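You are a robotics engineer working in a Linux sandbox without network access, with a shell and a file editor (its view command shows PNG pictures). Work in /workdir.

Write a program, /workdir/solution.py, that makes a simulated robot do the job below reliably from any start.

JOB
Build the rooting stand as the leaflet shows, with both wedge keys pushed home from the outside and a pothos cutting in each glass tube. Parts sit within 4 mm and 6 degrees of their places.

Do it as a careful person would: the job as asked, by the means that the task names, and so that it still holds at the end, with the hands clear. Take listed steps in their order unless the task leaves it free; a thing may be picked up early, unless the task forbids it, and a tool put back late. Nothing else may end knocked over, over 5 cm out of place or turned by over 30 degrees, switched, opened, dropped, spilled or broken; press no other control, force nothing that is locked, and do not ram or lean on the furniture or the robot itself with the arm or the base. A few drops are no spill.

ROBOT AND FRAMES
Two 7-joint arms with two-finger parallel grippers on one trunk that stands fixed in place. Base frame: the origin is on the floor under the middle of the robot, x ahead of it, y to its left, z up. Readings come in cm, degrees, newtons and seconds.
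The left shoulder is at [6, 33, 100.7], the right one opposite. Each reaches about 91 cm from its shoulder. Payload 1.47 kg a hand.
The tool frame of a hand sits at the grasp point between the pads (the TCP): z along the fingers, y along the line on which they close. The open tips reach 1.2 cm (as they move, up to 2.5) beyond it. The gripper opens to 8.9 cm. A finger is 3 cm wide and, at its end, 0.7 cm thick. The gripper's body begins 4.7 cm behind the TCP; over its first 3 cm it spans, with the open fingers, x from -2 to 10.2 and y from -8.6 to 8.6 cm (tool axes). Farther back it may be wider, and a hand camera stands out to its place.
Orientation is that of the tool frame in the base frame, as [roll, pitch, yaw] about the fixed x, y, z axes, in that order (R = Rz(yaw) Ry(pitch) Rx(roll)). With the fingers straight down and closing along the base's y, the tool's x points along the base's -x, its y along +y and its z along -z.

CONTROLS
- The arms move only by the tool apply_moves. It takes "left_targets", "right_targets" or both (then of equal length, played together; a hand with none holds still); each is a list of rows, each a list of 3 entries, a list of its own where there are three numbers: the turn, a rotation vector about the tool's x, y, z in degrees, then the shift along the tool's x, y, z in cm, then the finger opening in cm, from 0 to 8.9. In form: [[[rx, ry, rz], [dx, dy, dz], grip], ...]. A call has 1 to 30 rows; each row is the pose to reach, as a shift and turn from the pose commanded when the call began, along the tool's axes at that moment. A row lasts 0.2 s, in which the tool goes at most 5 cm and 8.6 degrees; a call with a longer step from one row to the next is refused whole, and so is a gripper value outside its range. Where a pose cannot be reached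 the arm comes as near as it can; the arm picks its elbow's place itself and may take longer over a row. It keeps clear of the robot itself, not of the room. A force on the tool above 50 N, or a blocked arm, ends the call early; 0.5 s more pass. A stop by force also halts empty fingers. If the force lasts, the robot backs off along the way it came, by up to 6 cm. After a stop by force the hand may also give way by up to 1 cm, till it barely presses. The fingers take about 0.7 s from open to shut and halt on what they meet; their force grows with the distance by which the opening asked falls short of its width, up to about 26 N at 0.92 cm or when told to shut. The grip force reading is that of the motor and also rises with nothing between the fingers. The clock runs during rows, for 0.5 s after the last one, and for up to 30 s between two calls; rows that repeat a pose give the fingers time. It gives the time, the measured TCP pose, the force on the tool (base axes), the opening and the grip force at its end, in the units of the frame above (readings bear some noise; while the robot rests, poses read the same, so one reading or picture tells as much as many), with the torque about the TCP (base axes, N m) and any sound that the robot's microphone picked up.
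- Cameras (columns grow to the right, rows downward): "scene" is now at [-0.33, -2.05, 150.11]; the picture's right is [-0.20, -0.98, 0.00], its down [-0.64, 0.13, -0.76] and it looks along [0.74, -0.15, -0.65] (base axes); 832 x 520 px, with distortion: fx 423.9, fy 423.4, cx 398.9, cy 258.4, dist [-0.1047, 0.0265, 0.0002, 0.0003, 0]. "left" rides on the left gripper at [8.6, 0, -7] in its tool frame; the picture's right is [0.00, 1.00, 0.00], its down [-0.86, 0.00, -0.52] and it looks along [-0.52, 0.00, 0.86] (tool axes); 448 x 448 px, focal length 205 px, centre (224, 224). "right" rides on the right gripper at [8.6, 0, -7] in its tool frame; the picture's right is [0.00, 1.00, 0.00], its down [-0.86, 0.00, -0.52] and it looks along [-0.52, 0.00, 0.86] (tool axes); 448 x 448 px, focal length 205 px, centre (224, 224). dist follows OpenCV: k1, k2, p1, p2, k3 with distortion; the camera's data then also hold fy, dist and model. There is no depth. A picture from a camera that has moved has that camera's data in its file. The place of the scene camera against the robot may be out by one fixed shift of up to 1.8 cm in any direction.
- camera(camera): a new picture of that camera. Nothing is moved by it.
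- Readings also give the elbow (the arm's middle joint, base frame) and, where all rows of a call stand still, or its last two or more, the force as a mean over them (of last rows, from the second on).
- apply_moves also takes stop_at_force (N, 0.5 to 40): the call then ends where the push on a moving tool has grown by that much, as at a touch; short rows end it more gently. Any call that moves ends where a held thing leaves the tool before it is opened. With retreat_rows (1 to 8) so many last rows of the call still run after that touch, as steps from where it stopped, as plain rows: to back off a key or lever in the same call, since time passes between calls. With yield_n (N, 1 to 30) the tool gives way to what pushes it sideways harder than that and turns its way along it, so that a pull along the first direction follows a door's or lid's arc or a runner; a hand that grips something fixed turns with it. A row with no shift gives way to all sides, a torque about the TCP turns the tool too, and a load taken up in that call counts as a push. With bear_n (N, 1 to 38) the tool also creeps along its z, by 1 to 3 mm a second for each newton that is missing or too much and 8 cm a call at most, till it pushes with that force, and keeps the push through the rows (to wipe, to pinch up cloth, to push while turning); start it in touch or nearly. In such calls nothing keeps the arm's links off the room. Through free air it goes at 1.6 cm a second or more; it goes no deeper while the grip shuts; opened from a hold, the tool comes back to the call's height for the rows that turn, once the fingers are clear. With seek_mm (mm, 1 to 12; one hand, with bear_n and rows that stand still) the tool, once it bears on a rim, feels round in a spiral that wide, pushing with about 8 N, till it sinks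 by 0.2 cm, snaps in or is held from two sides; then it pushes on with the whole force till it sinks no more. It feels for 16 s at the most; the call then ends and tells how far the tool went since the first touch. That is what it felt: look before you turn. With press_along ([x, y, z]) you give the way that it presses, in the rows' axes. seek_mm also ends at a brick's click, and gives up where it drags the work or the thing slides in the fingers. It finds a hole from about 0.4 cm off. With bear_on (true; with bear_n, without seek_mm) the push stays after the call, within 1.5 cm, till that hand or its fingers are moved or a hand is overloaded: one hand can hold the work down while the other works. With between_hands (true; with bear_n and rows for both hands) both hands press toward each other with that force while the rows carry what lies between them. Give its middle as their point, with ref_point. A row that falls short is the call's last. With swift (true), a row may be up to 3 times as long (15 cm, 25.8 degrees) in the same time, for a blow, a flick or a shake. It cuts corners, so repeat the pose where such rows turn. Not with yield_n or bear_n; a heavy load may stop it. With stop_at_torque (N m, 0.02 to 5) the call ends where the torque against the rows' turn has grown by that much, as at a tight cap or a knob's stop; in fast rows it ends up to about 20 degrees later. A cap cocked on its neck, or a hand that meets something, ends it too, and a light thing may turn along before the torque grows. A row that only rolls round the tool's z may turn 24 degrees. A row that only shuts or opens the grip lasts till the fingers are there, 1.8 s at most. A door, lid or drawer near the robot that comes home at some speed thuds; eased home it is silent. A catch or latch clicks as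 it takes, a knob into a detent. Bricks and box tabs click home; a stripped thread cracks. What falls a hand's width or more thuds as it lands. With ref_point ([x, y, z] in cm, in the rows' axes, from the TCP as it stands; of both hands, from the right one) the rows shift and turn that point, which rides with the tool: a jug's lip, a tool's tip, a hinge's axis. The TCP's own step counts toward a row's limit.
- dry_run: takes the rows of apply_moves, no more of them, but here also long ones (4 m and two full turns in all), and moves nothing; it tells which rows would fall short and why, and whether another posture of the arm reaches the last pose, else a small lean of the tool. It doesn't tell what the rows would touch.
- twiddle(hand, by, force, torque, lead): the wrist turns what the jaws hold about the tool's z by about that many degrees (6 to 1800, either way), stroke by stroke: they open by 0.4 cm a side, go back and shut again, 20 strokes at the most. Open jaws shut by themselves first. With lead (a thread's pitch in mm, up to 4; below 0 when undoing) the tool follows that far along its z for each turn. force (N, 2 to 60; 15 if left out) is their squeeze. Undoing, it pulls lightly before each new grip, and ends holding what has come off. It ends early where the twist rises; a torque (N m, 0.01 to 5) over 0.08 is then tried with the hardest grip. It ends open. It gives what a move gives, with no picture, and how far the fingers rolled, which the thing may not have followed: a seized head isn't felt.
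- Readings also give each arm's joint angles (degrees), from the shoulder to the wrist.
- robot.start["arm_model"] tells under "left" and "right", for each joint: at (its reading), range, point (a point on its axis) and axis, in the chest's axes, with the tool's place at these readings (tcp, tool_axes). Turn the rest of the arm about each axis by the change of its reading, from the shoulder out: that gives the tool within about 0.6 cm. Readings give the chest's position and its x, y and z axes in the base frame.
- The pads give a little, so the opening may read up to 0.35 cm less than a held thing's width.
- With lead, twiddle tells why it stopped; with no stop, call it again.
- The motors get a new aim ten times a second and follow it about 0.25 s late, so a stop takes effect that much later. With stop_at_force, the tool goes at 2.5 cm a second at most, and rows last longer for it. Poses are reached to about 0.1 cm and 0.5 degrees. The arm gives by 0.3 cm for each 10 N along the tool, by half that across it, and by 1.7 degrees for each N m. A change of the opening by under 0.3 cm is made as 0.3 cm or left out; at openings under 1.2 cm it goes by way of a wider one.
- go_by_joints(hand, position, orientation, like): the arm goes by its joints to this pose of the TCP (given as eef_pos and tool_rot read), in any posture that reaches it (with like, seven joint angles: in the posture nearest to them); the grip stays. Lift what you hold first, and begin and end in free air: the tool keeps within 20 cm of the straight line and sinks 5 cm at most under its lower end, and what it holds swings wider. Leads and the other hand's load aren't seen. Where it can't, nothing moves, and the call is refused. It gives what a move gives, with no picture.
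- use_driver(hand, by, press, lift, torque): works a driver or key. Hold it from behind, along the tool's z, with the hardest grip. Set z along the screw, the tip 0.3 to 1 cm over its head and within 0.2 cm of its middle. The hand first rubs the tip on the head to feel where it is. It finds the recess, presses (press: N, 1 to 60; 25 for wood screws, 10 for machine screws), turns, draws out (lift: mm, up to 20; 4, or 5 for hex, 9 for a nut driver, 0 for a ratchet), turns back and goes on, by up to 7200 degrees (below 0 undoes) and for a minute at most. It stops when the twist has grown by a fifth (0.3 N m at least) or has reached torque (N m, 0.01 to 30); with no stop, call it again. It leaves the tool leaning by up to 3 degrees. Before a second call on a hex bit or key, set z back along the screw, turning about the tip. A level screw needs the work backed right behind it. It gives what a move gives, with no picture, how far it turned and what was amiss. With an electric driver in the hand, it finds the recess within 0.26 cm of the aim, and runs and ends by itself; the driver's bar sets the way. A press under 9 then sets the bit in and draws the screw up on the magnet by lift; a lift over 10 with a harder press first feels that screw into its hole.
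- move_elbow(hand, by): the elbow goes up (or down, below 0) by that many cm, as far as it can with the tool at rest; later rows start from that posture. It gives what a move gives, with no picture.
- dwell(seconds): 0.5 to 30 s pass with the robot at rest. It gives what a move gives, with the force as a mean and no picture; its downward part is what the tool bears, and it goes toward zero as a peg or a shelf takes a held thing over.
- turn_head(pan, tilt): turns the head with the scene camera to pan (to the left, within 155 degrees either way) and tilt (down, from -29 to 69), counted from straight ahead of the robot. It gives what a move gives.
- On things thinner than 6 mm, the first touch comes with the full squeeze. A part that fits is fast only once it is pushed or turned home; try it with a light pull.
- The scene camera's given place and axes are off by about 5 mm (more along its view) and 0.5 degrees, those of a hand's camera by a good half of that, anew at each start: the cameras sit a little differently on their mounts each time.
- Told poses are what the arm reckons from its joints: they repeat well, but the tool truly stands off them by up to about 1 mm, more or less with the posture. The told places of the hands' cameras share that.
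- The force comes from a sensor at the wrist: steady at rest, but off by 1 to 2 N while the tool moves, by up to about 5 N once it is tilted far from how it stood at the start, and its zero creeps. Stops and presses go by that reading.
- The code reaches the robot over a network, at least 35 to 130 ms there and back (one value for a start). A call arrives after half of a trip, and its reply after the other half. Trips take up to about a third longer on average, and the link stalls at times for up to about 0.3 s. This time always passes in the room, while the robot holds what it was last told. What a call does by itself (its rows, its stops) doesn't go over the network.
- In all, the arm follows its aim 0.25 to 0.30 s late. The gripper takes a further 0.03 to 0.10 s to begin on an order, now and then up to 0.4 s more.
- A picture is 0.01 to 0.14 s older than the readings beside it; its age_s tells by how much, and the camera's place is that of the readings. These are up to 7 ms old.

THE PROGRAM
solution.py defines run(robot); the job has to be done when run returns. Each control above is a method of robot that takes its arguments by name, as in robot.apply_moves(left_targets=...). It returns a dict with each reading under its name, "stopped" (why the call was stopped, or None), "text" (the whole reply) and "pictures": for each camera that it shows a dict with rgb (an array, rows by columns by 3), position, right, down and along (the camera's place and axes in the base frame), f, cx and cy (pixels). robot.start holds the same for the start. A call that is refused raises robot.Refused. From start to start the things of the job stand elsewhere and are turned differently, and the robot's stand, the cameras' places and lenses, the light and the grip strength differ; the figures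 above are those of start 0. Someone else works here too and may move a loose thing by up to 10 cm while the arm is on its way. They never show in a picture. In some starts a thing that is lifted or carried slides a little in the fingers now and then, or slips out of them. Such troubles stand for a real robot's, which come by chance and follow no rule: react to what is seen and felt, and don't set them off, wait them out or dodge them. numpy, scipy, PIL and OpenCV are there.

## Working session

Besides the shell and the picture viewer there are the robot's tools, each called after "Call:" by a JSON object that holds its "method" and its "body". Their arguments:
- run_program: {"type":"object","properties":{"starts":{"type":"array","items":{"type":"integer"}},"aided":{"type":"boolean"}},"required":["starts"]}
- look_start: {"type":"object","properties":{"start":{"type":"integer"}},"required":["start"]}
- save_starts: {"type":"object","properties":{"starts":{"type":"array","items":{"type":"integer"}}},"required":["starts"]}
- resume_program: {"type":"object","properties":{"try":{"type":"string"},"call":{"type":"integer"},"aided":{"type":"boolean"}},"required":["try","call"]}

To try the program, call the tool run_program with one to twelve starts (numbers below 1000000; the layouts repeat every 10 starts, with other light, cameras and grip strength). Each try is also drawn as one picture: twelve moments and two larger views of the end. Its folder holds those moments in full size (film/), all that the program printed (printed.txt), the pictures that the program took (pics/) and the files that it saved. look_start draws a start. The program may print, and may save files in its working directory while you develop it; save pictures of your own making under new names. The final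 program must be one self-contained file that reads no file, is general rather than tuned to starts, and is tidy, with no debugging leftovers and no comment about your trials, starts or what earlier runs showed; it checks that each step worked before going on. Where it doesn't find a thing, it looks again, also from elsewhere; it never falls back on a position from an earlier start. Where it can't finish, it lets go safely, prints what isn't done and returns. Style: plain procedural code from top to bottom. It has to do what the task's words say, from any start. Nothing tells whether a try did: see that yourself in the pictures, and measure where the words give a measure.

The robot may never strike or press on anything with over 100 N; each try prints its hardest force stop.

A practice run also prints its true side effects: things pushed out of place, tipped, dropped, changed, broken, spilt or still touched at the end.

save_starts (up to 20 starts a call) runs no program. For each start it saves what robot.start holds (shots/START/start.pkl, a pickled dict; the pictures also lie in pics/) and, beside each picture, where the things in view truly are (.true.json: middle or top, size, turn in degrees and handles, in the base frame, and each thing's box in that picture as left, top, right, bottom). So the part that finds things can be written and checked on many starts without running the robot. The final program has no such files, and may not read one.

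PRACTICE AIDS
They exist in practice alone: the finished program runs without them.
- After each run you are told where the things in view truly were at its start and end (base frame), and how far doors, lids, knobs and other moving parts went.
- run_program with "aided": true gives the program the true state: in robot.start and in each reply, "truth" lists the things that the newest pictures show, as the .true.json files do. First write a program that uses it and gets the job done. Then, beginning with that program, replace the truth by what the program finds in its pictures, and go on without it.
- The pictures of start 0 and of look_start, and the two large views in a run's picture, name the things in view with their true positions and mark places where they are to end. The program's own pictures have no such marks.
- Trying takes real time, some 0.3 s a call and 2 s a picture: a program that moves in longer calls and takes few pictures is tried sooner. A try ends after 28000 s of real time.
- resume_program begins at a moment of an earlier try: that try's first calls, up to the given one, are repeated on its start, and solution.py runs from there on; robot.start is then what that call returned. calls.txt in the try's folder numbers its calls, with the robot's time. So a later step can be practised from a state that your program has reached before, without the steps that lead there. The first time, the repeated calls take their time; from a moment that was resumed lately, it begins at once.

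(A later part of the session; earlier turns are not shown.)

```bash
cd /workdir && for s in 204 207 208 209; do echo "=== $s"; n=$(grep -n "slipped out" runs/025_start$s/dbg.txt | head -1 | cut -d: -f1); sed -n "$((n-9)),$((n+14))p" runs/025_start$s/dbg.txt | grep -v " pic " | sed -E 's/ +/ /g' | cut -c1-230; done
```

```text
=== 204
 there? key 1 0.61 0.38 51 13 [0.01 0.06 0.03] -0.46
#146 216.2 grip l 0 -> 1.19 27.6 [-0.3 -0.1 0.4] 
#147 217.3 move l [56.73 26.83 79.70] e [-0.04 -0.01 0.00] [0.0 0.1 -0.1] F [-0.8 0.0 0.0] [0.01 -0.10 0.08] w 1.19 elb 121 
 held key 1 [0.79 0.56 0.47 0.16 0.11 0.01 0.06 0.18] 68 [0.27 -0.01 -0.02] [-0.00 0.06 0.00]
 across left [-0.00 0.01 -0.00]
#149 218.9 move l [56.15 3.09 80.98] e [0.47 17.71 0.07] [0.1 -0.0 -14.3] F [-1.2 0.2 -0.1] [-0.03 -0.16 0.14] w 0.0 [-4 32 6 103 34 64 48] elb 122 stopped in row 5 (left hand): the held thing left the tool; the commanded pose is 
#150 220.3 grip l 2.6 -> 2.59 0.1 [-0.9 -0.3 -0.3] 
#151 221.8 move l [58.24 24.58 86.71] e [0.03 0.04 0.01] [0.0 0.0 0.0] F [-0.6 0.1 0.1] [0.01 -0.09 0.08] w 2.59 elb 123 
TROUBLE the key 1 slipped out of the fingers
#152 223.4 move l [58.24 24.58 98.78] e [-0.07 0.07 -0.03] [0.0 0.0 0.0] F [-0.7 0.6 -0.2] [-0.08 -0.09 0.09] w 2.59 elb 125 
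#153 225.6 travel l [54.31 28.08 98.78] e [-0.03 -0.02 -0.00] [0.1 -0.1 0.2] F [-0.7 -1.0 0.9] [0.11 -0.04 0.09] w 2.59 [4 -15 2 142 -7 22 12] elb 130 
#154 226.8 grip l 8.9 -> 8.89 0.0 [-0.8 -0.8 0.7] 
#155 227.7 move l [54.31 28.08 96.57] e [-0.03 -0.04 0.00] [0.1 -0.1 0.2] F [-0.9 -0.9 0.4] [0.08 -0.10 0.06] w 8.89 elb 130 
#157 229.3 move l [54.31 28.08 98.78] e [-0.02 -0.03 -0.04] [0.1 -0.1 0.2] F [-0.8 -0.7 0.2] [0.05 -0.10 0.05] w 8.89 elb 130 
#158 230.8 travel l [59.46 7.03 98.78] e [0.02 -0.06 -0.01] [-0.1 0.1 0.2] F [-0.9 -0.4 0.0] [0.02 -0.11 0.06] w 8.89 [19 6 8 119 -16 26 24] elb 129 
#159 231.6 move l [59.46 7.03 97.57] e [0.00 -0.00 -0.01] [-0.1 0.1 -0.2] F [-0.9 -0.9 0.2] [0.08 -0.11 0.09] w 8.89 elb 129 
#161 232.4 move l [59.46 7.03 98.78] e [0.03 0.02 -0.09] [-0.1 0.1 -0.2] F [-0.7 -0.3 0.3] [0.02 -0.07 0.04] w 8.89 elb 129 
#162 234.4 travel l [64.93 23.95 98.78] e [0.02 0.03 -0.00] [0.1 -0.1 0.0] F [-0.6 -0.7 0.6] [0.05 -0.04 0.00] w 8.89 [19 11 -4 109 -33 45 71] elb 128 
#163 236.2 move l [64.93 23.95 95.57] e [0.06 0.03 0.01] [0.1 -0.0 -0.1] F [-0.9 -0.3 0.6] [-0.01 -0.08 -0.04] w 8.89 elb 128 
 LOOKED FOR key 1 False [(0.78, None, [57.4, 26.3, 74.0]), (0.51, None, [57.3, 26.2, 74.0]), (0.35, None, [89.8, 19.4, 74.0]), (0.35, None, [47.6, -16.6, 74.0])] [57.36 26.33 73.96]
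=== 207
 there? tube 3 0.80 0.69 81 1 [ 0.03 0.03 -0.01] 0.02
#255 407.0 move r [68.59 -17.99 88.81] e [0.02 -0.04 -0.02] [0.1 -0.0 0.1] F [-1.0 2.1 -0.1] [-0.19 -0.09 -0.27] w 3.45 elb 125 
 there? tube 3 0.77 0.86 72 1 [-0.04 -0.03 0.05] -0.04
#257 408.8 grip r 1.8 -> 2.67 28.0 [-1.1 2.0 0.0] 
#258 410.2 move r [68.59 -18.03 92.19] e [0.00 0.00 -0.04] [0.0 0.1 0.0] F [-0.9 2.3 -0.3] [-0.19 -0.10 -0.28] w 1.65 [13 20 -2 112 -95 10 105] elb 126 stopped in row 4 (right hand): the held thing left the tool; the commanded pos
#259 411.3 grip r 3.46 -> 3.45 0.0 [-1.0 2.0 -0.3] 
#260 412.9 move r [63.24 -17.78 96.66] e [0.01 0.07 0.02] [-0.0 -0.1 -0.0] F [-1.0 1.9 -0.6] [-0.17 -0.14 -0.25] w 3.45 elb 129 
TROUBLE the tube 3 slipped out of the fingers
#261 413.9 move r [63.24 -17.78 98.81] e [-0.04 0.06 -0.04] [-0.1 0.0 0.0] F [-0.7 2.3 -0.6] [-0.20 -0.11 -0.30] w 3.45 elb 129 
#262 416.4 travel r [53.35 -30.19 98.47] e [-0.04 -0.01 -0.02] [-0.2 -0.1 -0.0] F [-0.7 1.3 0.1] [-0.14 -0.06 -0.12] w 3.45 [4 -18 -0 145 -6 22 8] elb 130 
#263 417.6 grip r 8.9 -> 8.88 0.1 [-0.5 1.2 0.2] 
#265 419.0 travel r [62.52 -21.13 98.47] e [0.02 0.04 -0.03] [-0.2 0.2 -0.1] F [-0.2 1.1 0.1] [-0.13 0.00 -0.11] w 8.88 [12 2 0 124 4 23 -6] elb 129 
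#267 421.1 travel r [60.63 -5.39 98.81] e [-0.02 0.03 -0.01] [-0.0 -0.0 0.0] F [0.3 0.9 -0.1] [-0.09 0.04 -0.03] w 8.88 [16 12 5 107 30 41 -63] elb 128 
#268 422.0 move r [60.63 -5.39 97.47] e [0.03 0.03 0.07] [0.0 0.1 0.1] F [0.5 0.5 0.0] [-0.05 0.06 0.00] w 8.88 elb 128 
#270 425.8 move r [60.63 -5.39 98.81] e [-0.01 -0.00 -0.11] [-0.1 0.1 0.1] F [0.3 0.9 -0.5] [-0.07 0.04 -0.03] w 8.88 elb 128 
#271 427.9 travel r [54.00 -29.00 100.98] e [-0.04 0.01 -0.01] [-0.1 0.1 -0.1] F [-0.1 2.8 -1.0] [0.00 -0.04 -0.17] w 8.88 [-14 2 -8 127 73 79 -128] elb 129 
#272 429.4 travel l [54.27 27.84 98.81] e [0.07 -0.02 0.03] [0.1 0.1 0.1] F [-0.3 0.0 0.3] [0.02 0.00 0.02] w 3.67 [4 -15 2 142 -8 23 13] elb 130 
#273 430.6 grip l 8.9 -> 8.88 0.2 [-0.3 -0.3 0.2] 
#274 431.5 move l [54.27 27.84 96.56] e [-0.02 -0.02 0.05] [0.1 0.0 0.1] F [-0.4 -0.2 0.1] [0.03 -0.01 0.03] w 8.88 elb 130 
=== 208
 there? key 1 0.64 0.37 60 13 [ 0.08 -0.2 -0.08] 0.14
#135 202.3 grip l 0 -> 1.2 27.6 [0.3 0.4 0.5] 
#136 203.5 move l [68.66 21.45 79.64] e [-0.04 0.03 0.03] [0.1 0.0 -0.0] F [0.5 0.5 0.2] [-0.05 0.07 -0.04] w 1.2 elb 120 
 held key 1 [0.78 0.65 0.38 0.05 0.18 0.15 0.16 0.07] 60 [0.11 -0.02 -0.04] [-0.01 0.01 0.01]
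 across left [-0.00 0.01 -0.00]
#138 205.3 move l [55.27 1.72 81.06] e [13.41 19.74 7.59] [0.0 -0.1 14.2] F [0.4 0.7 0.2] [-0.09 0.06 -0.04] w 0.0 [4 31 0 92 29 52 94] elb 123 stopped in row 6 (left hand): the held thing left the tool; the commanded pose is now 
#139 206.7 grip l 2.6 -> 2.6 0.1 [0.1 0.5 0.3] 
#140 208.3 move l [67.86 24.19 95.04] e [-0.00 0.05 -0.04] [0.1 0.0 0.1] F [0.1 0.5 0.1] [-0.07 0.02 -0.01] w 2.6 elb 124 
TROUBLE the key 1 slipped out of the fingers
#141 209.3 move l [67.86 24.19 98.79] e [-0.01 -0.01 -0.02] [0.1 0.0 0.1] F [0.7 0.4 0.1] [-0.05 0.09 -0.05] w 2.6 elb 125 
#142 211.8 travel l [54.35 28.04 98.79] e [-0.04 0.06 -0.03] [0.1 -0.1 -0.0] F [0.4 0.3 0.0] [-0.04 0.05 -0.03] w 2.6 [6 -15 1 142 -8 23 13] elb 130 
#143 213.0 grip l 8.9 -> 8.88 0.0 [0.2 0.2 -0.1] 
#144 213.8 move l [54.35 28.04 96.62] e [-0.04 0.06 -0.02] [0.1 -0.1 -0.0] F [0.0 0.3 -0.1] [-0.04 0.00 -0.02] w 8.88 elb 130 
#146 214.7 move l [54.35 28.04 98.79] e [-0.08 0.05 0.01] [-0.0 -0.1 -0.1] F [0.2 0.1 -0.3] [-0.03 0.01 -0.01] w 8.88 elb 130 
#147 216.8 travel l [59.49 6.99 98.79] e [0.10 0.16 -0.00] [-0.0 0.2 0.0] F [0.3 0.6 0.1] [-0.08 0.05 -0.06] w 8.88 [25 5 2 119 -14 26 23] elb 129 
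#148 218.4 move l [59.49 6.99 97.62] e [-0.04 -0.08 -0.00] [-0.1 0.2 -0.0] F [0.5 0.3 -0.1] [-0.04 0.06 -0.03] w 8.88 elb 129 
#150 219.4 move l [59.49 6.99 98.79] e [-0.05 -0.01 0.07] [-0.0 0.2 0.0] F [-0.3 0.3 0.0] [-0.05 -0.04 -0.03] w 8.88 elb 129 
#151 221.2 travel l [64.98 23.94 98.79] e [0.02 0.04 0.02] [-0.1 0.0 0.1] F [-0.3 -0.1 -0.3] [0.01 -0.06 -0.01] w 8.88 [18 11 -3 108 -33 45 71] elb 128 
#152 222.2 move l [64.98 23.94 95.62] e [0.01 -0.03 0.07] [0.1 0.0 0.1] F [-0.4 0.5 0.2] [-0.07 -0.04 -0.05] w 8.88 elb 128 
 LOOKED FOR key 1 False [(0.73, None, [69.0, 21.5, 74.0]), (0.72, None, [69.0, 21.5, 74.0]), (0.6, None, [69.1, 21.4, 74.0]), (0.55, None, [69.1, 21.4, 74.0])] [68.99 21.49 73.99]
=== 209
 there? key 1 0.60 0.11 94 13 [ 0.01 -0.01 0.01] -0.45
#184 288.1 grip l 0 -> 1.21 27.7 [-0.6 0.2 0.2] 
#185 289.3 move l [52.46 21.20 79.24] e [-0.01 0.03 -0.01] [0.0 0.0 -0.0] F [-0.4 0.6 -0.1] [-0.10 -0.05 -0.01] w 1.21 elb 127 
 held key 1 [0.71 0.77 0.44 0.34 0.17 0.14 0.12 0.09] 56 [0.14 0.02 -0.21] [0.01 1.28 -0.04]
 across left [0.00 -0.02 0.00]
#187 291.6 move l [71.76 26.16 91.05] e [-11.02 0.04 -6.46] [0.1 0.1 -0.0] F [-0.9 0.4 -0.1] [-0.05 -0.12 -0.01] w 0.0 [9 24 -2 107 -1 50 -81] elb 125 stopped in row 9 (left hand): the held thing left the tool; the commanded pose 
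#188 293.1 grip l 2.6 -> 2.6 0.0 [-0.5 0.3 0.2] 
#189 294.7 move l [60.75 26.03 91.59] e [-0.05 -0.04 -0.04] [0.0 -0.1 -0.0] F [-0.6 0.4 0.0] [-0.06 -0.06 -0.01] w 2.6 elb 126 
TROUBLE the key 1 slipped out of the fingers
#190 295.9 move l [60.75 26.03 98.82] e [-0.03 0.00 0.05] [0.0 -0.1 -0.0] F [-0.8 0.3 0.0] [-0.06 -0.11 0.00] w 2.6 elb 127 
#191 298.6 travel l [54.18 27.97 98.82] e [-0.00 -0.01 -0.01] [-0.0 0.0 0.2] F [-0.7 0.5 0.0] [-0.08 -0.13 -0.02] w 2.6 [6 -16 0 142 -9 23 14] elb 130 
#192 300.0 grip l 8.9 -> 8.87 0.1 [-0.6 0.6 0.0] 
#193 300.8 move l [54.18 27.97 96.53] e [-0.01 -0.03 0.01] [-0.0 0.0 0.3] F [-0.3 0.4 -0.1] [-0.09 -0.07 0.00] w 8.87 elb 130 
#195 301.7 move l [54.18 27.97 98.82] e [-0.03 -0.01 -0.08] [-0.0 0.0 0.2] F [-0.4 0.6 -0.1] [-0.11 -0.10 -0.02] w 8.87 elb 130 
#196 303.0 travel l [59.31 6.96 98.82] e [-0.03 -0.09 -0.07] [0.1 -0.0 0.3] F [0.0 0.2 -0.4] [-0.06 -0.06 0.01] w 8.87 [27 5 -0 120 -15 26 24] elb 129 
#197 303.9 move l [59.31 6.96 97.53] e [0.03 -0.03 -0.02] [0.1 -0.0 -0.0] F [-0.4 0.4 0.1] [-0.06 -0.07 0.00] w 8.87 elb 129 
#199 304.7 move l [59.31 6.96 98.82] e [0.05 -0.01 -0.01] [0.1 -0.0 -0.1] F [-0.6 0.5 0.1] [-0.09 -0.11 -0.02] w 8.87 elb 129 
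#200 306.6 travel l [64.89 23.78 98.82] e [0.04 -0.01 0.05] [-0.3 -0.2 0.1] F [-0.5 0.6 0.1] [-0.13 -0.08 -0.03] w 8.87 [20 10 -5 109 -33 45 71] elb 128 
#201 307.6 move l [64.89 23.78 95.53] e [-0.07 0.03 -0.03] [-0.2 -0.1 0.0] F [-0.6 0.6 0.4] [-0.14 -0.08 -0.03] w 8.87 elb 128 
 LOOKED FOR key 1 False [(0.64, None, [59.5, 23.1, 74.6]), (0.63, None, [59.5, 23.1, 74.6]), (0.63, None, [59.5, 23.1, 74.6]), (0.63, None, [59.5, 23.1, 74.6])] [59.48 23.06 74.56]
```

Call:
{"method": "run_program", "body": {"starts": [210,211,212,213,214,215,216,217,218,219,224,229], "aided": true}}

```text
start 210: the program ran to its end; ended at 648 s after 390 calls; force stops 0; side effects: none; picture: runs/026_start210/film.png
truly, at the start (base frame, cm): stand base middle [70.0, 6.4, 75.2], turned -91.0 degrees; stepped upright middle [71.5, 32.1, 81.7], turned -85.0 degrees; wedge key middle [60.5, 22.4, 75.2], turned -118.0 degrees; stepped upright middle [72.0, 26.5, 81.7], turned -85.0 degrees; wedge key middle [56.8, 34.0, 75.2], turned 88.0 degrees; wide rail middle [56.8, 4.7, 74.7], turned -92.0 degrees; long rail middle [79.6, 1.4, 74.7], turned -92.0 degrees; glass tube middle [53.9, -14.6, 81.3], turned -95.0 degrees; pothos cutting middle [61.7, -31.2, 82.4], turned -22.0 degrees; glass tube middle [59.3, -15.1, 81.3], turned -95.0 degrees; pothos cutting middle [67.1, -31.3, 82.4], turned 18.0 degrees; glass tube middle [64.7, -15.6, 81.3], turned -95.0 degrees; pothos cutting middle [72.5, -31.5, 82.4], turned -7.0 degrees; glass tube middle [70.1, -16.1, 81.3], turned -95.0 degrees; pothos cutting middle [77.9, -31.7, 82.4], turned 8.0 degrees; tube holder middle [62.0, -15.3, 75.5], turned -95.0 degrees
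truly, at the end (base frame, cm): stand base middle [70.0, 6.4, 75.2], turned -91.0 degrees; stepped upright middle [70.2, 17.6, 82.3], turned -91.0 degrees; wedge key middle [69.8, -5.1, 88.1], turned -91.0 degrees; stepped upright middle [69.8, -4.9, 82.3], turned -91.0 degrees; wedge key middle [70.1, 17.8, 88.1], turned 89.0 degrees; wide rail middle [70.0, 6.3, 80.5], turned -91.0 degrees; long rail middle [70.0, 6.3, 86.2], turned -91.0 degrees; glass tube middle [70.1, 13.6, 81.5], turned -92.0 degrees; pothos cutting middle [70.1, 13.6, 89.3], turned -21.0 degrees; glass tube middle [70.0, 8.7, 81.5], turned -91.0 degrees; pothos cutting middle [70.0, 8.7, 89.3], turned 19.0 degrees; glass tube middle [70.0, 3.9, 81.5], turned -91.0 degrees; pothos cutting middle [70.0, 4.0, 89.3], turned -7.0 degrees; glass tube middle [69.8, -0.9, 81.5], turned -90.0 degrees; pothos cutting middle [69.8, -0.8, 89.3], turned 9.0 degrees; cutting holder middle [69.8, -31.4, 77.7], turned -92.0 degrees
The rooting stand is built.

start 211: the program ran to its end; ended at 681 s after 423 calls; force stops 0; side effects: none; picture: runs/026_start211/film.png
truly, at the start (base frame, cm): stand base middle [69.9, 2.5, 75.2], turned -93.0 degrees; stepped upright middle [72.9, 36.0, 81.7], turned -86.0 degrees; wedge key middle [65.8, 21.3, 75.2], turned -114.0 degrees; stepped upright middle [73.3, 30.4, 81.7], turned -86.0 degrees; wedge key middle [63.0, 28.8, 75.2], turned 106.0 degrees; wide rail middle [55.1, 8.9, 74.7], turned -86.0 degrees; long rail middle [79.2, 6.4, 74.7], turned -90.0 degrees; glass tube middle [62.2, -18.9, 81.3], turned -85.0 degrees; pothos cutting middle [59.4, -27.4, 82.4], turned -24.0 degrees; glass tube middle [67.6, -18.5,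 81.3], turned -85.0 degrees; pothos cutting middle [64.8, -27.8, 82.4], turned 16.0 degrees; glass tube middle [73.0, -18.0, 81.3], turned -85.0 degrees; pothos cutting middle [70.2, -28.1, 82.4], turned -9.0 degrees; glass tube middle [78.4, -17.6, 81.3], turned -85.0 degrees; pothos cutting middle [75.6, -28.5, 82.4], turned 6.0 degrees; brown box right front ear middle [54.9, -61.3, 74.1], turned to -0.0 degrees (shut 90.0, open 0.0)
truly, at the end (base frame, cm): stand base middle [69.8, 2.5, 75.2], turned -92.0 degrees; stepped upright middle [70.3, 13.6, 82.3], turned -93.0 degrees; wedge key middle [69.4, -9.0, 88.1], turned -92.0 degrees; stepped upright middle [69.4, -8.8, 82.3], turned -92.0 degrees; wedge key middle [70.3, 13.9, 88.1], turned 88.0 degrees; wide rail middle [69.9, 2.4, 80.5], turned -92.0 degrees; long rail middle [69.9, 2.5, 86.2], turned -93.0 degrees; glass tube middle [70.1, 9.6, 81.5], turned -85.0 degrees; pothos cutting middle [70.1, 9.7, 89.3], turned -24.0 degrees; glass tube middle [70.0, 4.9, 81.5], turned -97.0 degrees; pothos cutting middle [69.9, 4.9, 89.3], turned 17.0 degrees; glass tube middle [69.8, 0.1, 81.5], turned -92.0 degrees; pothos cutting middle [69.7, 0.1, 89.3], turned -8.0 degrees; glass tube middle [69.6, -4.7, 81.5], turned -93.0 degrees; pothos cutting middle [69.5, -4.7, 89.3], turned 8.0 degrees; cutting holder middle [67.5, -28.0, 77.7], turned -94.0 degrees
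truly, parts that move: brown box right front ear turns from 90 (shut) to 0 (open) degrees: -0 at the start, -0 to -0 on the way, -0 at the end
Try 1: the upright 2 does not go in
The rooting stand is built.

start 212: the program ran to its end; ended at 674 s after 390 calls; force stops 0; side effects: none; picture: runs/026_start212/film.png
truly, at the start (base frame, cm): stand base middle [70.3, 4.9, 75.2], turned -99.0 degrees; stepped upright middle [71.3, 33.9, 81.7], turned -91.0 degrees; wedge key middle [56.8, 27.0, 75.2], turned -78.0 degrees; stepped upright middle [71.2, 28.3, 81.7], turned -91.0 degrees; wedge key middle [64.6, 35.8, 75.2], turned 91.0 degrees; wide rail middle [55.0, 8.4, 74.7], turned -90.0 degrees; long rail middle [81.0, 4.0, 74.7], turned -90.0 degrees; glass tube middle [55.8, -18.5, 81.3], turned -77.0 degrees; pothos cutting middle [58.7, -26.3, 82.4], turned -27.0 degrees; glass tube middle [61.1, -17.3, 81.3], turned -77.0 degrees; pothos cutting middle [64.0, -27.0, 82.4], turned 13.0 degrees; glass tube middle [66.3, -16.0, 81.3], turned -77.0 degrees; pothos cutting middle [69.4, -27.7, 82.4], turned -12.0 degrees; glass tube middle [71.6, -14.7, 81.3], turned -77.0 degrees; pothos cutting middle [74.7, -28.4, 82.4], turned 3.0 degrees; brown box right front ear middle [54.9, -61.3, 74.1], turned to -0.0 degrees (shut 90.0, open 0.0)
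truly, at the end (base frame, cm): stand base middle [70.3, 4.9, 75.2], turned -99.0 degrees; stepped upright middle [72.0, 16.0, 82.3], turned -99.0 degrees; wedge key middle [68.6, -6.4, 88.1], turned -99.0 degrees; stepped upright middle [68.6, -6.2, 82.3], turned -99.0 degrees; wedge key middle [72.0, 16.2, 88.1], turned 81.0 degrees; wide rail middle [70.3, 4.9, 80.5], turned -99.0 degrees; long rail middle [70.3, 4.9, 86.2], turned -99.0 degrees; glass tube middle [71.4, 12.0, 81.5], turned -98.0 degrees; pothos cutting middle [71.4, 12.1, 89.3], turned -29.0 degrees; glass tube middle [70.7, 7.3, 81.5], turned -98.0 degrees; pothos cutting middle [70.7, 7.3, 89.3], turned 10.0 degrees; glass tube middle [70.0, 2.6, 81.5], turned -98.0 degrees; pothos cutting middle [70.0, 2.6, 89.3], turned -14.0 degrees; glass tube middle [69.2, -2.2, 81.5], turned -100.0 degrees; pothos cutting middle [69.2, -2.2, 89.3], turned 2.0 degrees; cutting holder middle [66.7, -27.3, 77.7], turned -97.0 degrees
truly, parts that move: brown box right front ear turns from 90 (shut) to 0 (open) degrees: -0 at the start, -0 to -0 on the way, -0 at the end
The rooting stand is built.

start 213: the program ran to its end; ended at 725 s after 452 calls; force stops 0; side effects: none; picture: runs/026_start213/film.png
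truly, at the start (base frame, cm): stand base middle [69.8, 4.5, 75.2], turned -93.0 degrees; stepped upright middle [70.3, 34.7, 81.7], turned -70.0 degrees; wedge key middle [59.3, 23.7, 75.2], turned -83.0 degrees; stepped upright middle [72.2, 29.4, 81.7], turned -70.0 degrees; wedge key middle [62.2, 36.2, 75.2], turned 118.0 degrees; wide rail middle [55.2, 6.1, 74.7], turned -100.0 degrees; long rail middle [81.3, 5.7, 74.7], turned -88.0 degrees; glass tube middle [52.6, -16.8, 81.3], turned -89.0 degrees; pothos cutting middle [60.2, -30.1, 82.4], turned -24.0 degrees; glass tube middle [58.0, -16.7, 81.3], turned -89.0 degrees; pothos cutting middle [65.6, -30.4, 82.4], turned 16.0 degrees; glass tube middle [63.4, -16.6, 81.3], turned -89.0 degrees; pothos cutting middle [71.0, -30.8, 82.4], turned -9.0 degrees; glass tube middle [68.8, -16.5, 81.3], turned -89.0 degrees; pothos cutting middle [76.4, -31.2, 82.4], turned 6.0 degrees; brown box right front ear middle [54.9, -61.3, 74.1], turned to -0.0 degrees (shut 90.0, open 0.0)
truly, at the end (base frame, cm): stand base middle [69.8, 4.5, 75.2], turned -93.0 degrees; stepped upright middle [70.4, 15.7, 82.3], turned -93.0 degrees; wedge key middle [69.1, -6.9, 88.1], turned -93.0 degrees; stepped upright middle [69.2, -6.7, 82.3], turned -93.0 degrees; wedge key middle [70.4, 15.9, 88.1], turned 87.0 degrees; wide rail middle [69.8, 4.5, 80.5], turned -93.0 degrees; long rail middle [69.8, 4.5, 86.2], turned -93.0 degrees; glass tube middle [70.1, 11.7, 81.6], turned -94.0 degrees; pothos cutting middle [70.2, 11.8, 89.3], turned -23.0 degrees; glass tube middle [69.9, 6.9, 81.5], turned -93.0 degrees; pothos cutting middle [69.9, 6.9, 89.3], turned 16.0 degrees; glass tube middle [69.7, 2.1, 81.5],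 turned -93.0 degrees; pothos cutting middle [69.7, 2.1, 89.3], turned -9.0 degrees; glass tube middle [69.3, -2.6, 81.5], turned -93.0 degrees; pothos cutting middle [69.4, -2.7, 89.3], turned 8.0 degrees; cutting holder middle [68.3, -30.6, 77.7], turned -94.0 degrees
truly, parts that move: brown box right front ear turns from 90 (shut) to 0 (open) degrees: -0 at the start, -0 to -0 on the way, -0 at the end
Try 1: the long rail slipped out of the fingers
Try 1: the tube 1 slipped out of the fingers
The rooting stand is built.

start 214: the program ran to its end; ended at 638 s after 390 calls; force stops 0; side effects: none; picture: runs/026_start214/film.png
truly, at the start (base frame, cm): stand base middle [70.2, 3.8, 75.2], turned -99.0 degrees; stepped upright middle [72.1, 34.4, 81.7], turned -95.0 degrees; wedge key middle [57.1, 27.6, 75.2], turned -118.0 degrees; stepped upright middle [71.5, 28.8, 81.7], turned -95.0 degrees; wedge key middle [53.0, 25.8, 75.2], turned 95.0 degrees; wide rail middle [58.1, 6.6, 74.7], turned -86.0 degrees; long rail middle [81.9, -2.3, 74.7], turned -90.0 degrees; glass tube middle [56.8, -19.3, 81.3], turned -84.0 degrees; pothos cutting middle [53.4, -29.5, 82.4], turned -19.0 degrees; glass tube middle [62.2, -18.7, 81.3], turned -84.0 degrees; pothos cutting middle [58.8, -29.5, 82.4], turned 21.0 degrees; glass tube middle [67.6, -18.2, 81.3], turned -84.0 degrees; pothos cutting middle [64.2, -29.4, 82.4], turned -4.0 degrees; glass tube middle [72.9, -17.6, 81.3], turned -84.0 degrees; pothos cutting middle [69.6, -29.3, 82.4], turned 11.0 degrees; cutting holder middle [61.5, -29.4, 77.7], turned -89.0 degrees
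truly, at the end (base frame, cm): stand base middle [70.2, 3.8, 75.2], turned -99.0 degrees; stepped upright middle [72.0, 14.9, 82.3], turned -99.0 degrees; wedge key middle [68.5, -7.5, 88.1], turned -99.0 degrees; stepped upright middle [68.4, -7.3, 82.3], turned -99.0 degrees; wedge key middle [72.0, 15.1, 88.1], turned 81.0 degrees; wide rail middle [70.2, 3.8, 80.5], turned -99.0 degrees; long rail middle [70.2, 3.8, 86.2], turned -99.0 degrees; glass tube middle [71.3, 10.9, 81.5], turned -99.0 degrees; pothos cutting middle [71.3, 11.0, 89.3], turned -30.0 degrees; glass tube middle [70.6, 6.1, 81.5], turned -105.0 degrees; pothos cutting middle [70.6, 6.2, 89.3], turned 10.0 degrees; glass tube middle [69.9, 1.4, 81.5], turned -99.0 degrees; pothos cutting middle [69.9, 1.5, 89.3], turned -19.0 degrees; glass tube middle [69.1, -3.3, 81.5], turned -96.0 degrees; pothos cutting middle [69.0, -3.3, 89.3], turned 1.0 degrees; cutting holder middle [61.5, -29.4, 77.7], turned -89.0 degrees
The rooting stand is built.

start 215: the program ran to its end; ended at 633 s after 389 calls; force stops 0; side effects: none; picture: runs/026_start215/film.png
truly, at the start (base frame, cm): stand base middle [70.2, 5.9, 75.2], turned -89.0 degrees; stepped upright middle [69.1, 32.1, 81.7], turned -81.0 degrees; wedge key middle [56.2, 26.8, 75.2], turned -108.0 degrees; stepped upright middle [69.9, 26.6, 81.7], turned -81.0 degrees; wedge key middle [60.4, 23.6, 75.2], turned 87.0 degrees; wide rail middle [56.8, 5.7, 74.7], turned -93.0 degrees; long rail middle [81.2, 8.2, 74.7], turned -95.0 degrees; glass tube middle [56.1, -14.2, 81.3], turned -104.0 degrees; pothos cutting middle [64.1, -29.3, 82.4], turned -34.0 degrees; glass tube middle [61.3, -15.6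, 81.3], turned -104.0 degrees; pothos cutting middle [69.3, -30.6, 82.4], turned 6.0 degrees; glass tube middle [66.5, -16.9, 81.3], turned -104.0 degrees; pothos cutting middle [74.6, -31.9, 82.4], turned -19.0 degrees; glass tube middle [71.8, -18.3, 81.3], turned -104.0 degrees; pothos cutting middle [79.8, -33.2, 82.4], turned -4.0 degrees; brown box right front ear middle [54.9, -61.3, 74.1], turned to -0.0 degrees (shut 90.0, open 0.0)
truly, at the end (base frame, cm): stand base middle [70.2, 5.9, 75.2], turned -89.0 degrees; stepped upright middle [70.0, 17.1, 82.4], turned -89.0 degrees; wedge key middle [70.3, -5.6, 88.1], turned -89.0 degrees; stepped upright middle [70.3, -5.3, 82.3], turned -89.0 degrees; wedge key middle [70.1, 17.3, 88.1], turned 91.0 degrees; wide rail middle [70.2, 5.9, 80.6], turned -89.0 degrees; long rail middle [70.2, 5.9, 86.3], turned -89.0 degrees; glass tube middle [70.1, 13.1, 81.5], turned -89.0 degrees; pothos cutting middle [70.1, 13.1, 89.3], turned -20.0 degrees; glass tube middle [70.2, 8.3, 81.5], turned -89.0 degrees; pothos cutting middle [70.2, 8.4, 89.3], turned 19.0 degrees; glass tube middle [70.2, 3.4, 81.5], turned -88.0 degrees; pothos cutting middle [70.2, 3.5, 89.3], turned -10.0 degrees; glass tube middle [70.2, -1.3, 81.5], turned -89.0 degrees; pothos cutting middle [70.2, -1.3, 89.3], turned 11.0 degrees; cutting holder middle [72.0, -31.3, 77.7], turned -104.0 degrees
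truly, parts that move: brown box right front ear turns from 90 (shut) to 0 (open) degrees: -0 at the start, -0 to -0 on the way, -0 at the end
The rooting stand is built.

start 216: the program ran to its end; ended at 666 s after 387 calls; force stops 0; side effects: none; picture: runs/026_start216/film.png
truly, at the start (base frame, cm): stand base middle [71.2, 7.3, 75.2], turned -87.0 degrees; stepped upright middle [71.6, 32.0, 81.7], turned -86.0 degrees; wedge key middle [54.5, 24.6, 75.2], turned -95.0 degrees; stepped upright middle [71.9, 26.4, 81.7], turned -86.0 degrees; wedge key middle [63.0, 36.0, 75.2], turned 55.0 degrees; wide rail middle [57.6, 3.1, 74.7], turned -96.0 degrees; long rail middle [81.8, 4.3, 74.7], turned -91.0 degrees; glass tube middle [57.0, -16.0, 81.3], turned -93.0 degrees; pothos cutting middle [61.3, -31.4, 82.4], turned 2.0 degrees; glass tube middle [62.3, -16.3, 81.3], turned -93.0 degrees; pothos cutting middle [66.3, -29.4, 82.4], turned 42.0 degrees; glass tube middle [67.7, -16.6, 81.3], turned -93.0 degrees; pothos cutting middle [71.3, -27.3, 82.4], turned 17.0 degrees; glass tube middle [73.1, -16.9, 81.3], turned -93.0 degrees; pothos cutting middle [76.3, -25.3, 82.4], turned 32.0 degrees; tube holder middle [65.0, -16.4, 75.5], turned -93.0 degrees
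truly, at the end (base frame, cm): stand base middle [71.2, 7.3, 75.2], turned -87.0 degrees; stepped upright middle [70.7, 18.5, 82.3], turned -87.0 degrees; wedge key middle [71.8, -4.1, 88.1], turned -87.0 degrees; stepped upright middle [71.8, -3.9, 82.3], turned -87.0 degrees; wedge key middle [70.7, 18.7, 88.1], turned 93.0 degrees; wide rail middle [71.3, 7.3, 80.5], turned -87.0 degrees; long rail middle [71.3, 7.3, 86.2], turned -87.0 degrees; glass tube middle [70.9, 14.5, 81.5], turned -87.0 degrees; pothos cutting middle [70.9, 14.5, 89.3], turned -18.0 degrees; glass tube middle [71.2, 9.7, 81.5], turned -87.0 degrees; pothos cutting middle [71.1, 9.8, 89.3], turned 23.0 degrees; glass tube middle [71.4, 4.9, 81.5], turned -87.0 degrees; pothos cutting middle [71.4, 5.0, 89.3], turned -4.0 degrees; glass tube middle [71.6, 0.2, 81.5], turned -86.0 degrees; pothos cutting middle [71.6, 0.1, 89.3], turned 13.0 degrees; cutting holder middle [68.8, -28.4, 77.7], turned -68.0 degrees
The rooting stand is built.

start 217: the program ran to its end; ended at 694 s after 430 calls; force stops 0; side effects: none; picture: runs/026_start217/film.png
truly, at the start (base frame, cm): stand base middle [70.6, 7.7, 75.2], turned -92.0 degrees; stepped upright middle [71.5, 33.3, 81.7], turned -84.0 degrees; wedge key middle [62.4, 20.9, 75.2], turned -92.0 degrees; stepped upright middle [72.1, 27.7, 81.7], turned -84.0 degrees; wedge key middle [59.0, 31.7, 75.2], turned 68.0 degrees; wide rail middle [58.8, 3.6, 74.7], turned -87.0 degrees; long rail middle [81.0, 4.0, 74.7], turned -90.0 degrees; glass tube middle [58.7, -17.5, 81.3], turned -93.0 degrees; pothos cutting middle [58.8, -29.4, 82.4], turned -18.0 degrees; glass tube middle [64.1, -17.8, 81.3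], turned -93.0 degrees; pothos cutting middle [64.2, -29.1, 82.4], turned 22.0 degrees; glass tube middle [69.5, -18.1, 81.3], turned -93.0 degrees; pothos cutting middle [69.6, -28.9, 82.4], turned -3.0 degrees; glass tube middle [74.9, -18.4, 81.3], turned -93.0 degrees; pothos cutting middle [75.0, -28.7, 82.4], turned 12.0 degrees; cutting holder middle [66.9, -29.0, 77.7], turned -88.0 degrees
truly, at the end (base frame, cm): stand base middle [70.6, 7.7, 75.2], turned -92.0 degrees; stepped upright middle [71.1, 18.9, 82.3], turned -92.0 degrees; wedge key middle [70.2, -3.7, 88.1], turned -93.0 degrees; stepped upright middle [70.2, -3.5, 82.3], turned -93.0 degrees; wedge key middle [71.2, 19.1, 88.1], turned 88.0 degrees; wide rail middle [70.7, 7.7, 80.5], turned -92.0 degrees; long rail middle [70.7, 7.7, 86.2], turned -92.0 degrees; glass tube middle [70.9, 15.0, 81.6], turned -85.0 degrees; pothos cutting middle [71.0, 15.0, 89.3], turned -23.0 degrees; glass tube middle [70.7, 10.1, 81.5], turned -93.0 degrees; pothos cutting middle [70.7, 10.1, 89.3], turned 17.0 degrees; glass tube middle [70.5, 5.3, 81.5], turned -92.0 degrees; pothos cutting middle [70.5, 5.3, 89.3], turned -8.0 degrees; glass tube middle [70.3, 0.5, 81.5], turned -92.0 degrees; pothos cutting middle [70.3, 0.5, 89.3], turned 8.0 degrees; cutting holder middle [66.9, -29.0, 77.7], turned -88.0 degrees
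Try 1: the tube 2 slipped out of the fingers
The rooting stand is built.

start 218: the program ran to its end; ended at 653 s after 396 calls; force stops 0; side effects: none; picture: runs/026_start218/film.png
truly, at the start (base frame, cm): stand base middle [69.2, 2.0, 75.2], turned -88.0 degrees; stepped upright middle [73.3, 35.0, 81.7], turned -88.0 degrees; wedge key middle [68.5, 22.1, 75.2], turned -73.0 degrees; stepped upright middle [73.5, 29.4, 81.7], turned -88.0 degrees; wedge key middle [61.1, 19.7, 75.2], turned 87.0 degrees; wide rail middle [58.2, 1.6, 74.7], turned -85.0 degrees; long rail middle [80.7, 3.3, 74.7], turned -89.0 degrees; glass tube middle [55.8, -18.9, 81.3], turned -91.0 degrees; pothos cutting middle [64.7, -28.1, 82.4], turned -23.0 degrees; glass tube middle [61.2, -19.0, 81.3], turned -91.0 degrees; pothos cutting middle [70.1, -28.4, 82.4], turned 17.0 degrees; glass tube middle [66.6, -19.0, 81.3], turned -91.0 degrees; pothos cutting middle [75.5, -28.6, 82.4], turned -8.0 degrees; glass tube middle [72.0, -19.1, 81.3], turned -91.0 degrees; pothos cutting middle [80.8, -28.9, 82.4], turned 7.0 degrees; tube holder middle [63.9, -19.0, 75.5], turned -91.0 degrees
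truly, at the end (base frame, cm): stand base middle [69.2, 2.0, 75.2], turned -88.0 degrees; stepped upright middle [68.7, 13.2, 82.4], turned -88.0 degrees; wedge key middle [69.6, -9.5, 88.1], turned -88.0 degrees; stepped upright middle [69.6, -9.3, 82.3], turned -88.0 degrees; wedge key middle [68.8, 13.4, 88.1], turned 92.0 degrees; wide rail middle [69.2, 2.0, 80.6], turned -88.0 degrees; long rail middle [69.2, 2.0, 86.3], turned -88.0 degrees; glass tube middle [68.8, 9.2, 81.5], turned -87.0 degrees; pothos cutting middle [68.9, 9.3, 89.3], turned -18.0 degrees; glass tube middle [69.1, 4.4, 81.5], turned -88.0 degrees; pothos cutting middle [69.1, 4.4, 89.3], turned 21.0 degrees; glass tube middle [69.3, -0.5, 81.5], turned -88.0 degrees; pothos cutting middle [69.2, -0.4, 89.3], turned -6.0 degrees; glass tube middle [69.5, -5.2, 81.5], turned -88.0 degrees; pothos cutting middle [69.4, -5.2, 89.3], turned 12.0 degrees; tube holder middle [63.9, -19.0, 75.5], turned -91.0 degrees
The rooting stand is built.

start 219: the program ran to its end; ended at 644 s after 387 calls; force stops 0; side effects: none; picture: runs/026_start219/film.png
truly, at the start (base frame, cm): stand base middle [71.8, 8.3, 75.2], turned -89.0 degrees; stepped upright middle [78.7, 33.4, 81.7], turned -120.0 degrees; wedge key middle [56.2, 26.1, 75.2], turned -123.0 degrees; stepped upright middle [75.8, 28.6, 81.7], turned -120.0 degrees; wedge key middle [51.9, 19.0, 75.2], turned 78.0 degrees; wide rail middle [60.0, 4.2, 74.7], turned -83.0 degrees; long rail middle [81.7, -1.8, 74.7], turned -90.0 degrees; glass tube middle [57.4, -14.1, 81.3], turned -89.0 degrees; pothos cutting middle [58.5, -28.6, 82.4], turned -11.0 degrees; glass tube middle [62.8, -14.0,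 81.3], turned -89.0 degrees; pothos cutting middle [63.8, -27.7, 82.4], turned 29.0 degrees; glass tube middle [68.2, -13.9, 81.3], turned -89.0 degrees; pothos cutting middle [69.1, -26.9, 82.4], turned 4.0 degrees; glass tube middle [73.6, -13.8, 81.3], turned -89.0 degrees; pothos cutting middle [74.5, -26.0, 82.4], turned 19.0 degrees; brown box right front ear middle [54.9, -61.3, 74.1], turned to -0.0 degrees (shut 90.0, open 0.0)
truly, at the end (base frame, cm): stand base middle [71.8, 8.3, 75.2], turned -89.0 degrees; stepped upright middle [71.7, 19.5, 82.3], turned -89.0 degrees; wedge key middle [72.0, -3.2, 88.1], turned -90.0 degrees; stepped upright middle [72.0, -3.0, 82.3], turned -90.0 degrees; wedge key middle [71.7, 19.7, 88.1], turned 91.0 degrees; wide rail middle [71.9, 8.2, 80.6], turned -89.0 degrees; long rail middle [71.9, 8.2, 86.2], turned -89.0 degrees; glass tube middle [71.7, 15.4, 81.5], turned -90.0 degrees; pothos cutting middle [71.7, 15.5, 89.3], turned -20.0 degrees; glass tube middle [71.9, 10.6, 81.5], turned -89.0 degrees; pothos cutting middle [71.9, 10.7, 89.3], turned 20.0 degrees; glass tube middle [71.9, 5.8, 81.5], turned -89.0 degrees; pothos cutting middle [71.9, 5.9, 89.3], turned -5.0 degrees; glass tube middle [72.0, 1.0, 81.5], turned -89.0 degrees; pothos cutting middle [72.0, 1.0, 89.3], turned 11.0 degrees; cutting holder middle [66.5, -27.3, 77.7], turned -81.0 degrees
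truly, parts that move: brown box right front ear turns from 90 (shut) to 0 (open) degrees: -0 at the start, -0 to -0 on the way, -0 at the end
The rooting stand is built.

start 224: the program ran to its end; ended at 641 s after 388 calls; force stops 0; side effects: none; picture: runs/026_start224/film.png
truly, at the start (base frame, cm): stand base middle [70.2, 3.8, 75.2], turned -99.0 degrees; stepped upright middle [72.1, 34.4, 81.7], turned -95.0 degrees; wedge key middle [57.1, 27.6, 75.2], turned -118.0 degrees; stepped upright middle [71.5, 28.8, 81.7], turned -95.0 degrees; wedge key middle [53.0, 25.8, 75.2], turned 95.0 degrees; wide rail middle [58.1, 6.6, 74.7], turned -86.0 degrees; long rail middle [81.9, -2.3, 74.7], turned -90.0 degrees; glass tube middle [56.8, -19.3, 81.3], turned -84.0 degrees; pothos cutting middle [53.4, -29.5, 82.4], turned -19.0 degrees; glass tube middle [62.2, -18.7, 81.3], turned -84.0 degrees; pothos cutting middle [58.8, -29.5, 82.4], turned 21.0 degrees; glass tube middle [67.6, -18.2, 81.3], turned -84.0 degrees; pothos cutting middle [64.2, -29.4, 82.4], turned -4.0 degrees; glass tube middle [72.9, -17.6, 81.3], turned -84.0 degrees; pothos cutting middle [69.6, -29.3, 82.4], turned 11.0 degrees; brown box right front ear middle [54.9, -61.3, 74.1], turned to -0.0 degrees (shut 90.0, open 0.0)
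truly, at the end (base frame, cm): stand base middle [70.2, 3.8, 75.2], turned -99.0 degrees; stepped upright middle [72.0, 14.9, 82.3], turned -99.0 degrees; wedge key middle [68.4, -7.5, 88.1], turned -99.0 degrees; stepped upright middle [68.4, -7.3, 82.3], turned -99.0 degrees; wedge key middle [72.1, 15.1, 88.1], turned 81.0 degrees; wide rail middle [70.2, 3.8, 80.5], turned -99.0 degrees; long rail middle [70.2, 3.8, 86.2], turned -99.0 degrees; glass tube middle [71.4, 10.9, 81.5], turned -99.0 degrees; pothos cutting middle [71.4, 11.0, 89.3], turned -30.0 degrees; glass tube middle [70.6, 6.2, 81.5], turned -108.0 degrees; pothos cutting middle [70.6, 6.2, 89.3], turned 8.0 degrees; glass tube middle [69.8, 1.4, 81.5], turned -99.0 degrees; pothos cutting middle [69.8, 1.4, 89.3], turned -14.0 degrees; glass tube middle [69.1, -3.3, 81.5], turned -99.0 degrees; pothos cutting middle [69.1, -3.3, 89.3], turned 2.0 degrees; cutting holder middle [61.5, -29.4, 77.7], turned -89.0 degrees
truly, parts that move: brown box right front ear turns from 90 (shut) to 0 (open) degrees: -0 at the start, -0 to -0 on the way, -0 at the end
The rooting stand is built.

start 229: the program ran to its end; ended at 628 s after 389 calls; force stops 0; side effects: none; picture: runs/026_start229/film.png
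truly, at the start (base frame, cm): stand base middle [71.8, 8.3, 75.2], turned -89.0 degrees; stepped upright middle [78.7, 33.4, 81.7], turned -120.0 degrees; wedge key middle [56.2, 26.1, 75.2], turned -123.0 degrees; stepped upright middle [75.8, 28.6, 81.7], turned -120.0 degrees; wedge key middle [51.9, 19.0, 75.2], turned 78.0 degrees; wide rail middle [60.0, 4.2, 74.7], turned -83.0 degrees; long rail middle [81.7, -1.8, 74.7], turned -90.0 degrees; glass tube middle [57.4, -14.1, 81.3], turned -89.0 degrees; pothos cutting middle [58.5, -28.6, 82.4], turned -11.0 degrees; glass tube middle [62.8, -14.0, 81.3], turned -89.0 degrees; pothos cutting middle [63.8, -27.7, 82.4], turned 29.0 degrees; glass tube middle [68.2, -13.9, 81.3], turned -89.0 degrees; pothos cutting middle [69.1, -26.9, 82.4], turned 4.0 degrees; glass tube middle [73.6, -13.8, 81.3], turned -89.0 degrees; pothos cutting middle [74.5, -26.0, 82.4], turned 19.0 degrees; brown box right front ear middle [54.9, -61.3, 74.1], turned to -0.0 degrees (shut 90.0, open 0.0)
truly, at the end (base frame, cm): stand base middle [71.8, 8.3, 75.2], turned -89.0 degrees; stepped upright middle [71.7, 19.5, 82.3], turned -89.0 degrees; wedge key middle [72.1, -3.2, 88.1], turned -89.0 degrees; stepped upright middle [72.1, -3.0, 82.3], turned -89.0 degrees; wedge key middle [71.7, 19.7, 88.1], turned 91.0 degrees; wide rail middle [71.9, 8.2, 80.6], turned -89.0 degrees; long rail middle [71.9, 8.2, 86.2], turned -89.0 degrees; glass tube middle [71.8, 15.4, 81.5], turned -90.0 degrees; pothos cutting middle [71.8, 15.5, 89.3], turned -19.0 degrees; glass tube middle [71.8, 10.7, 81.5], turned -89.0 degrees; pothos cutting middle [71.8, 10.7, 89.3], turned 20.0 degrees; glass tube middle [72.0, 5.8, 81.5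], turned -89.0 degrees; pothos cutting middle [71.9, 5.9, 89.3], turned -5.0 degrees; glass tube middle [72.0, 1.1, 81.5], turned -85.0 degrees; pothos cutting middle [72.0, 1.0, 89.3], turned 11.0 degrees; cutting holder middle [66.5, -27.3, 77.7], turned -81.0 degrees
truly, parts that move: brown box right front ear turns from 90 (shut) to 0 (open) degrees: -0 at the start, -0 to -0 on the way, -0 at the end
The rooting stand is built.
```

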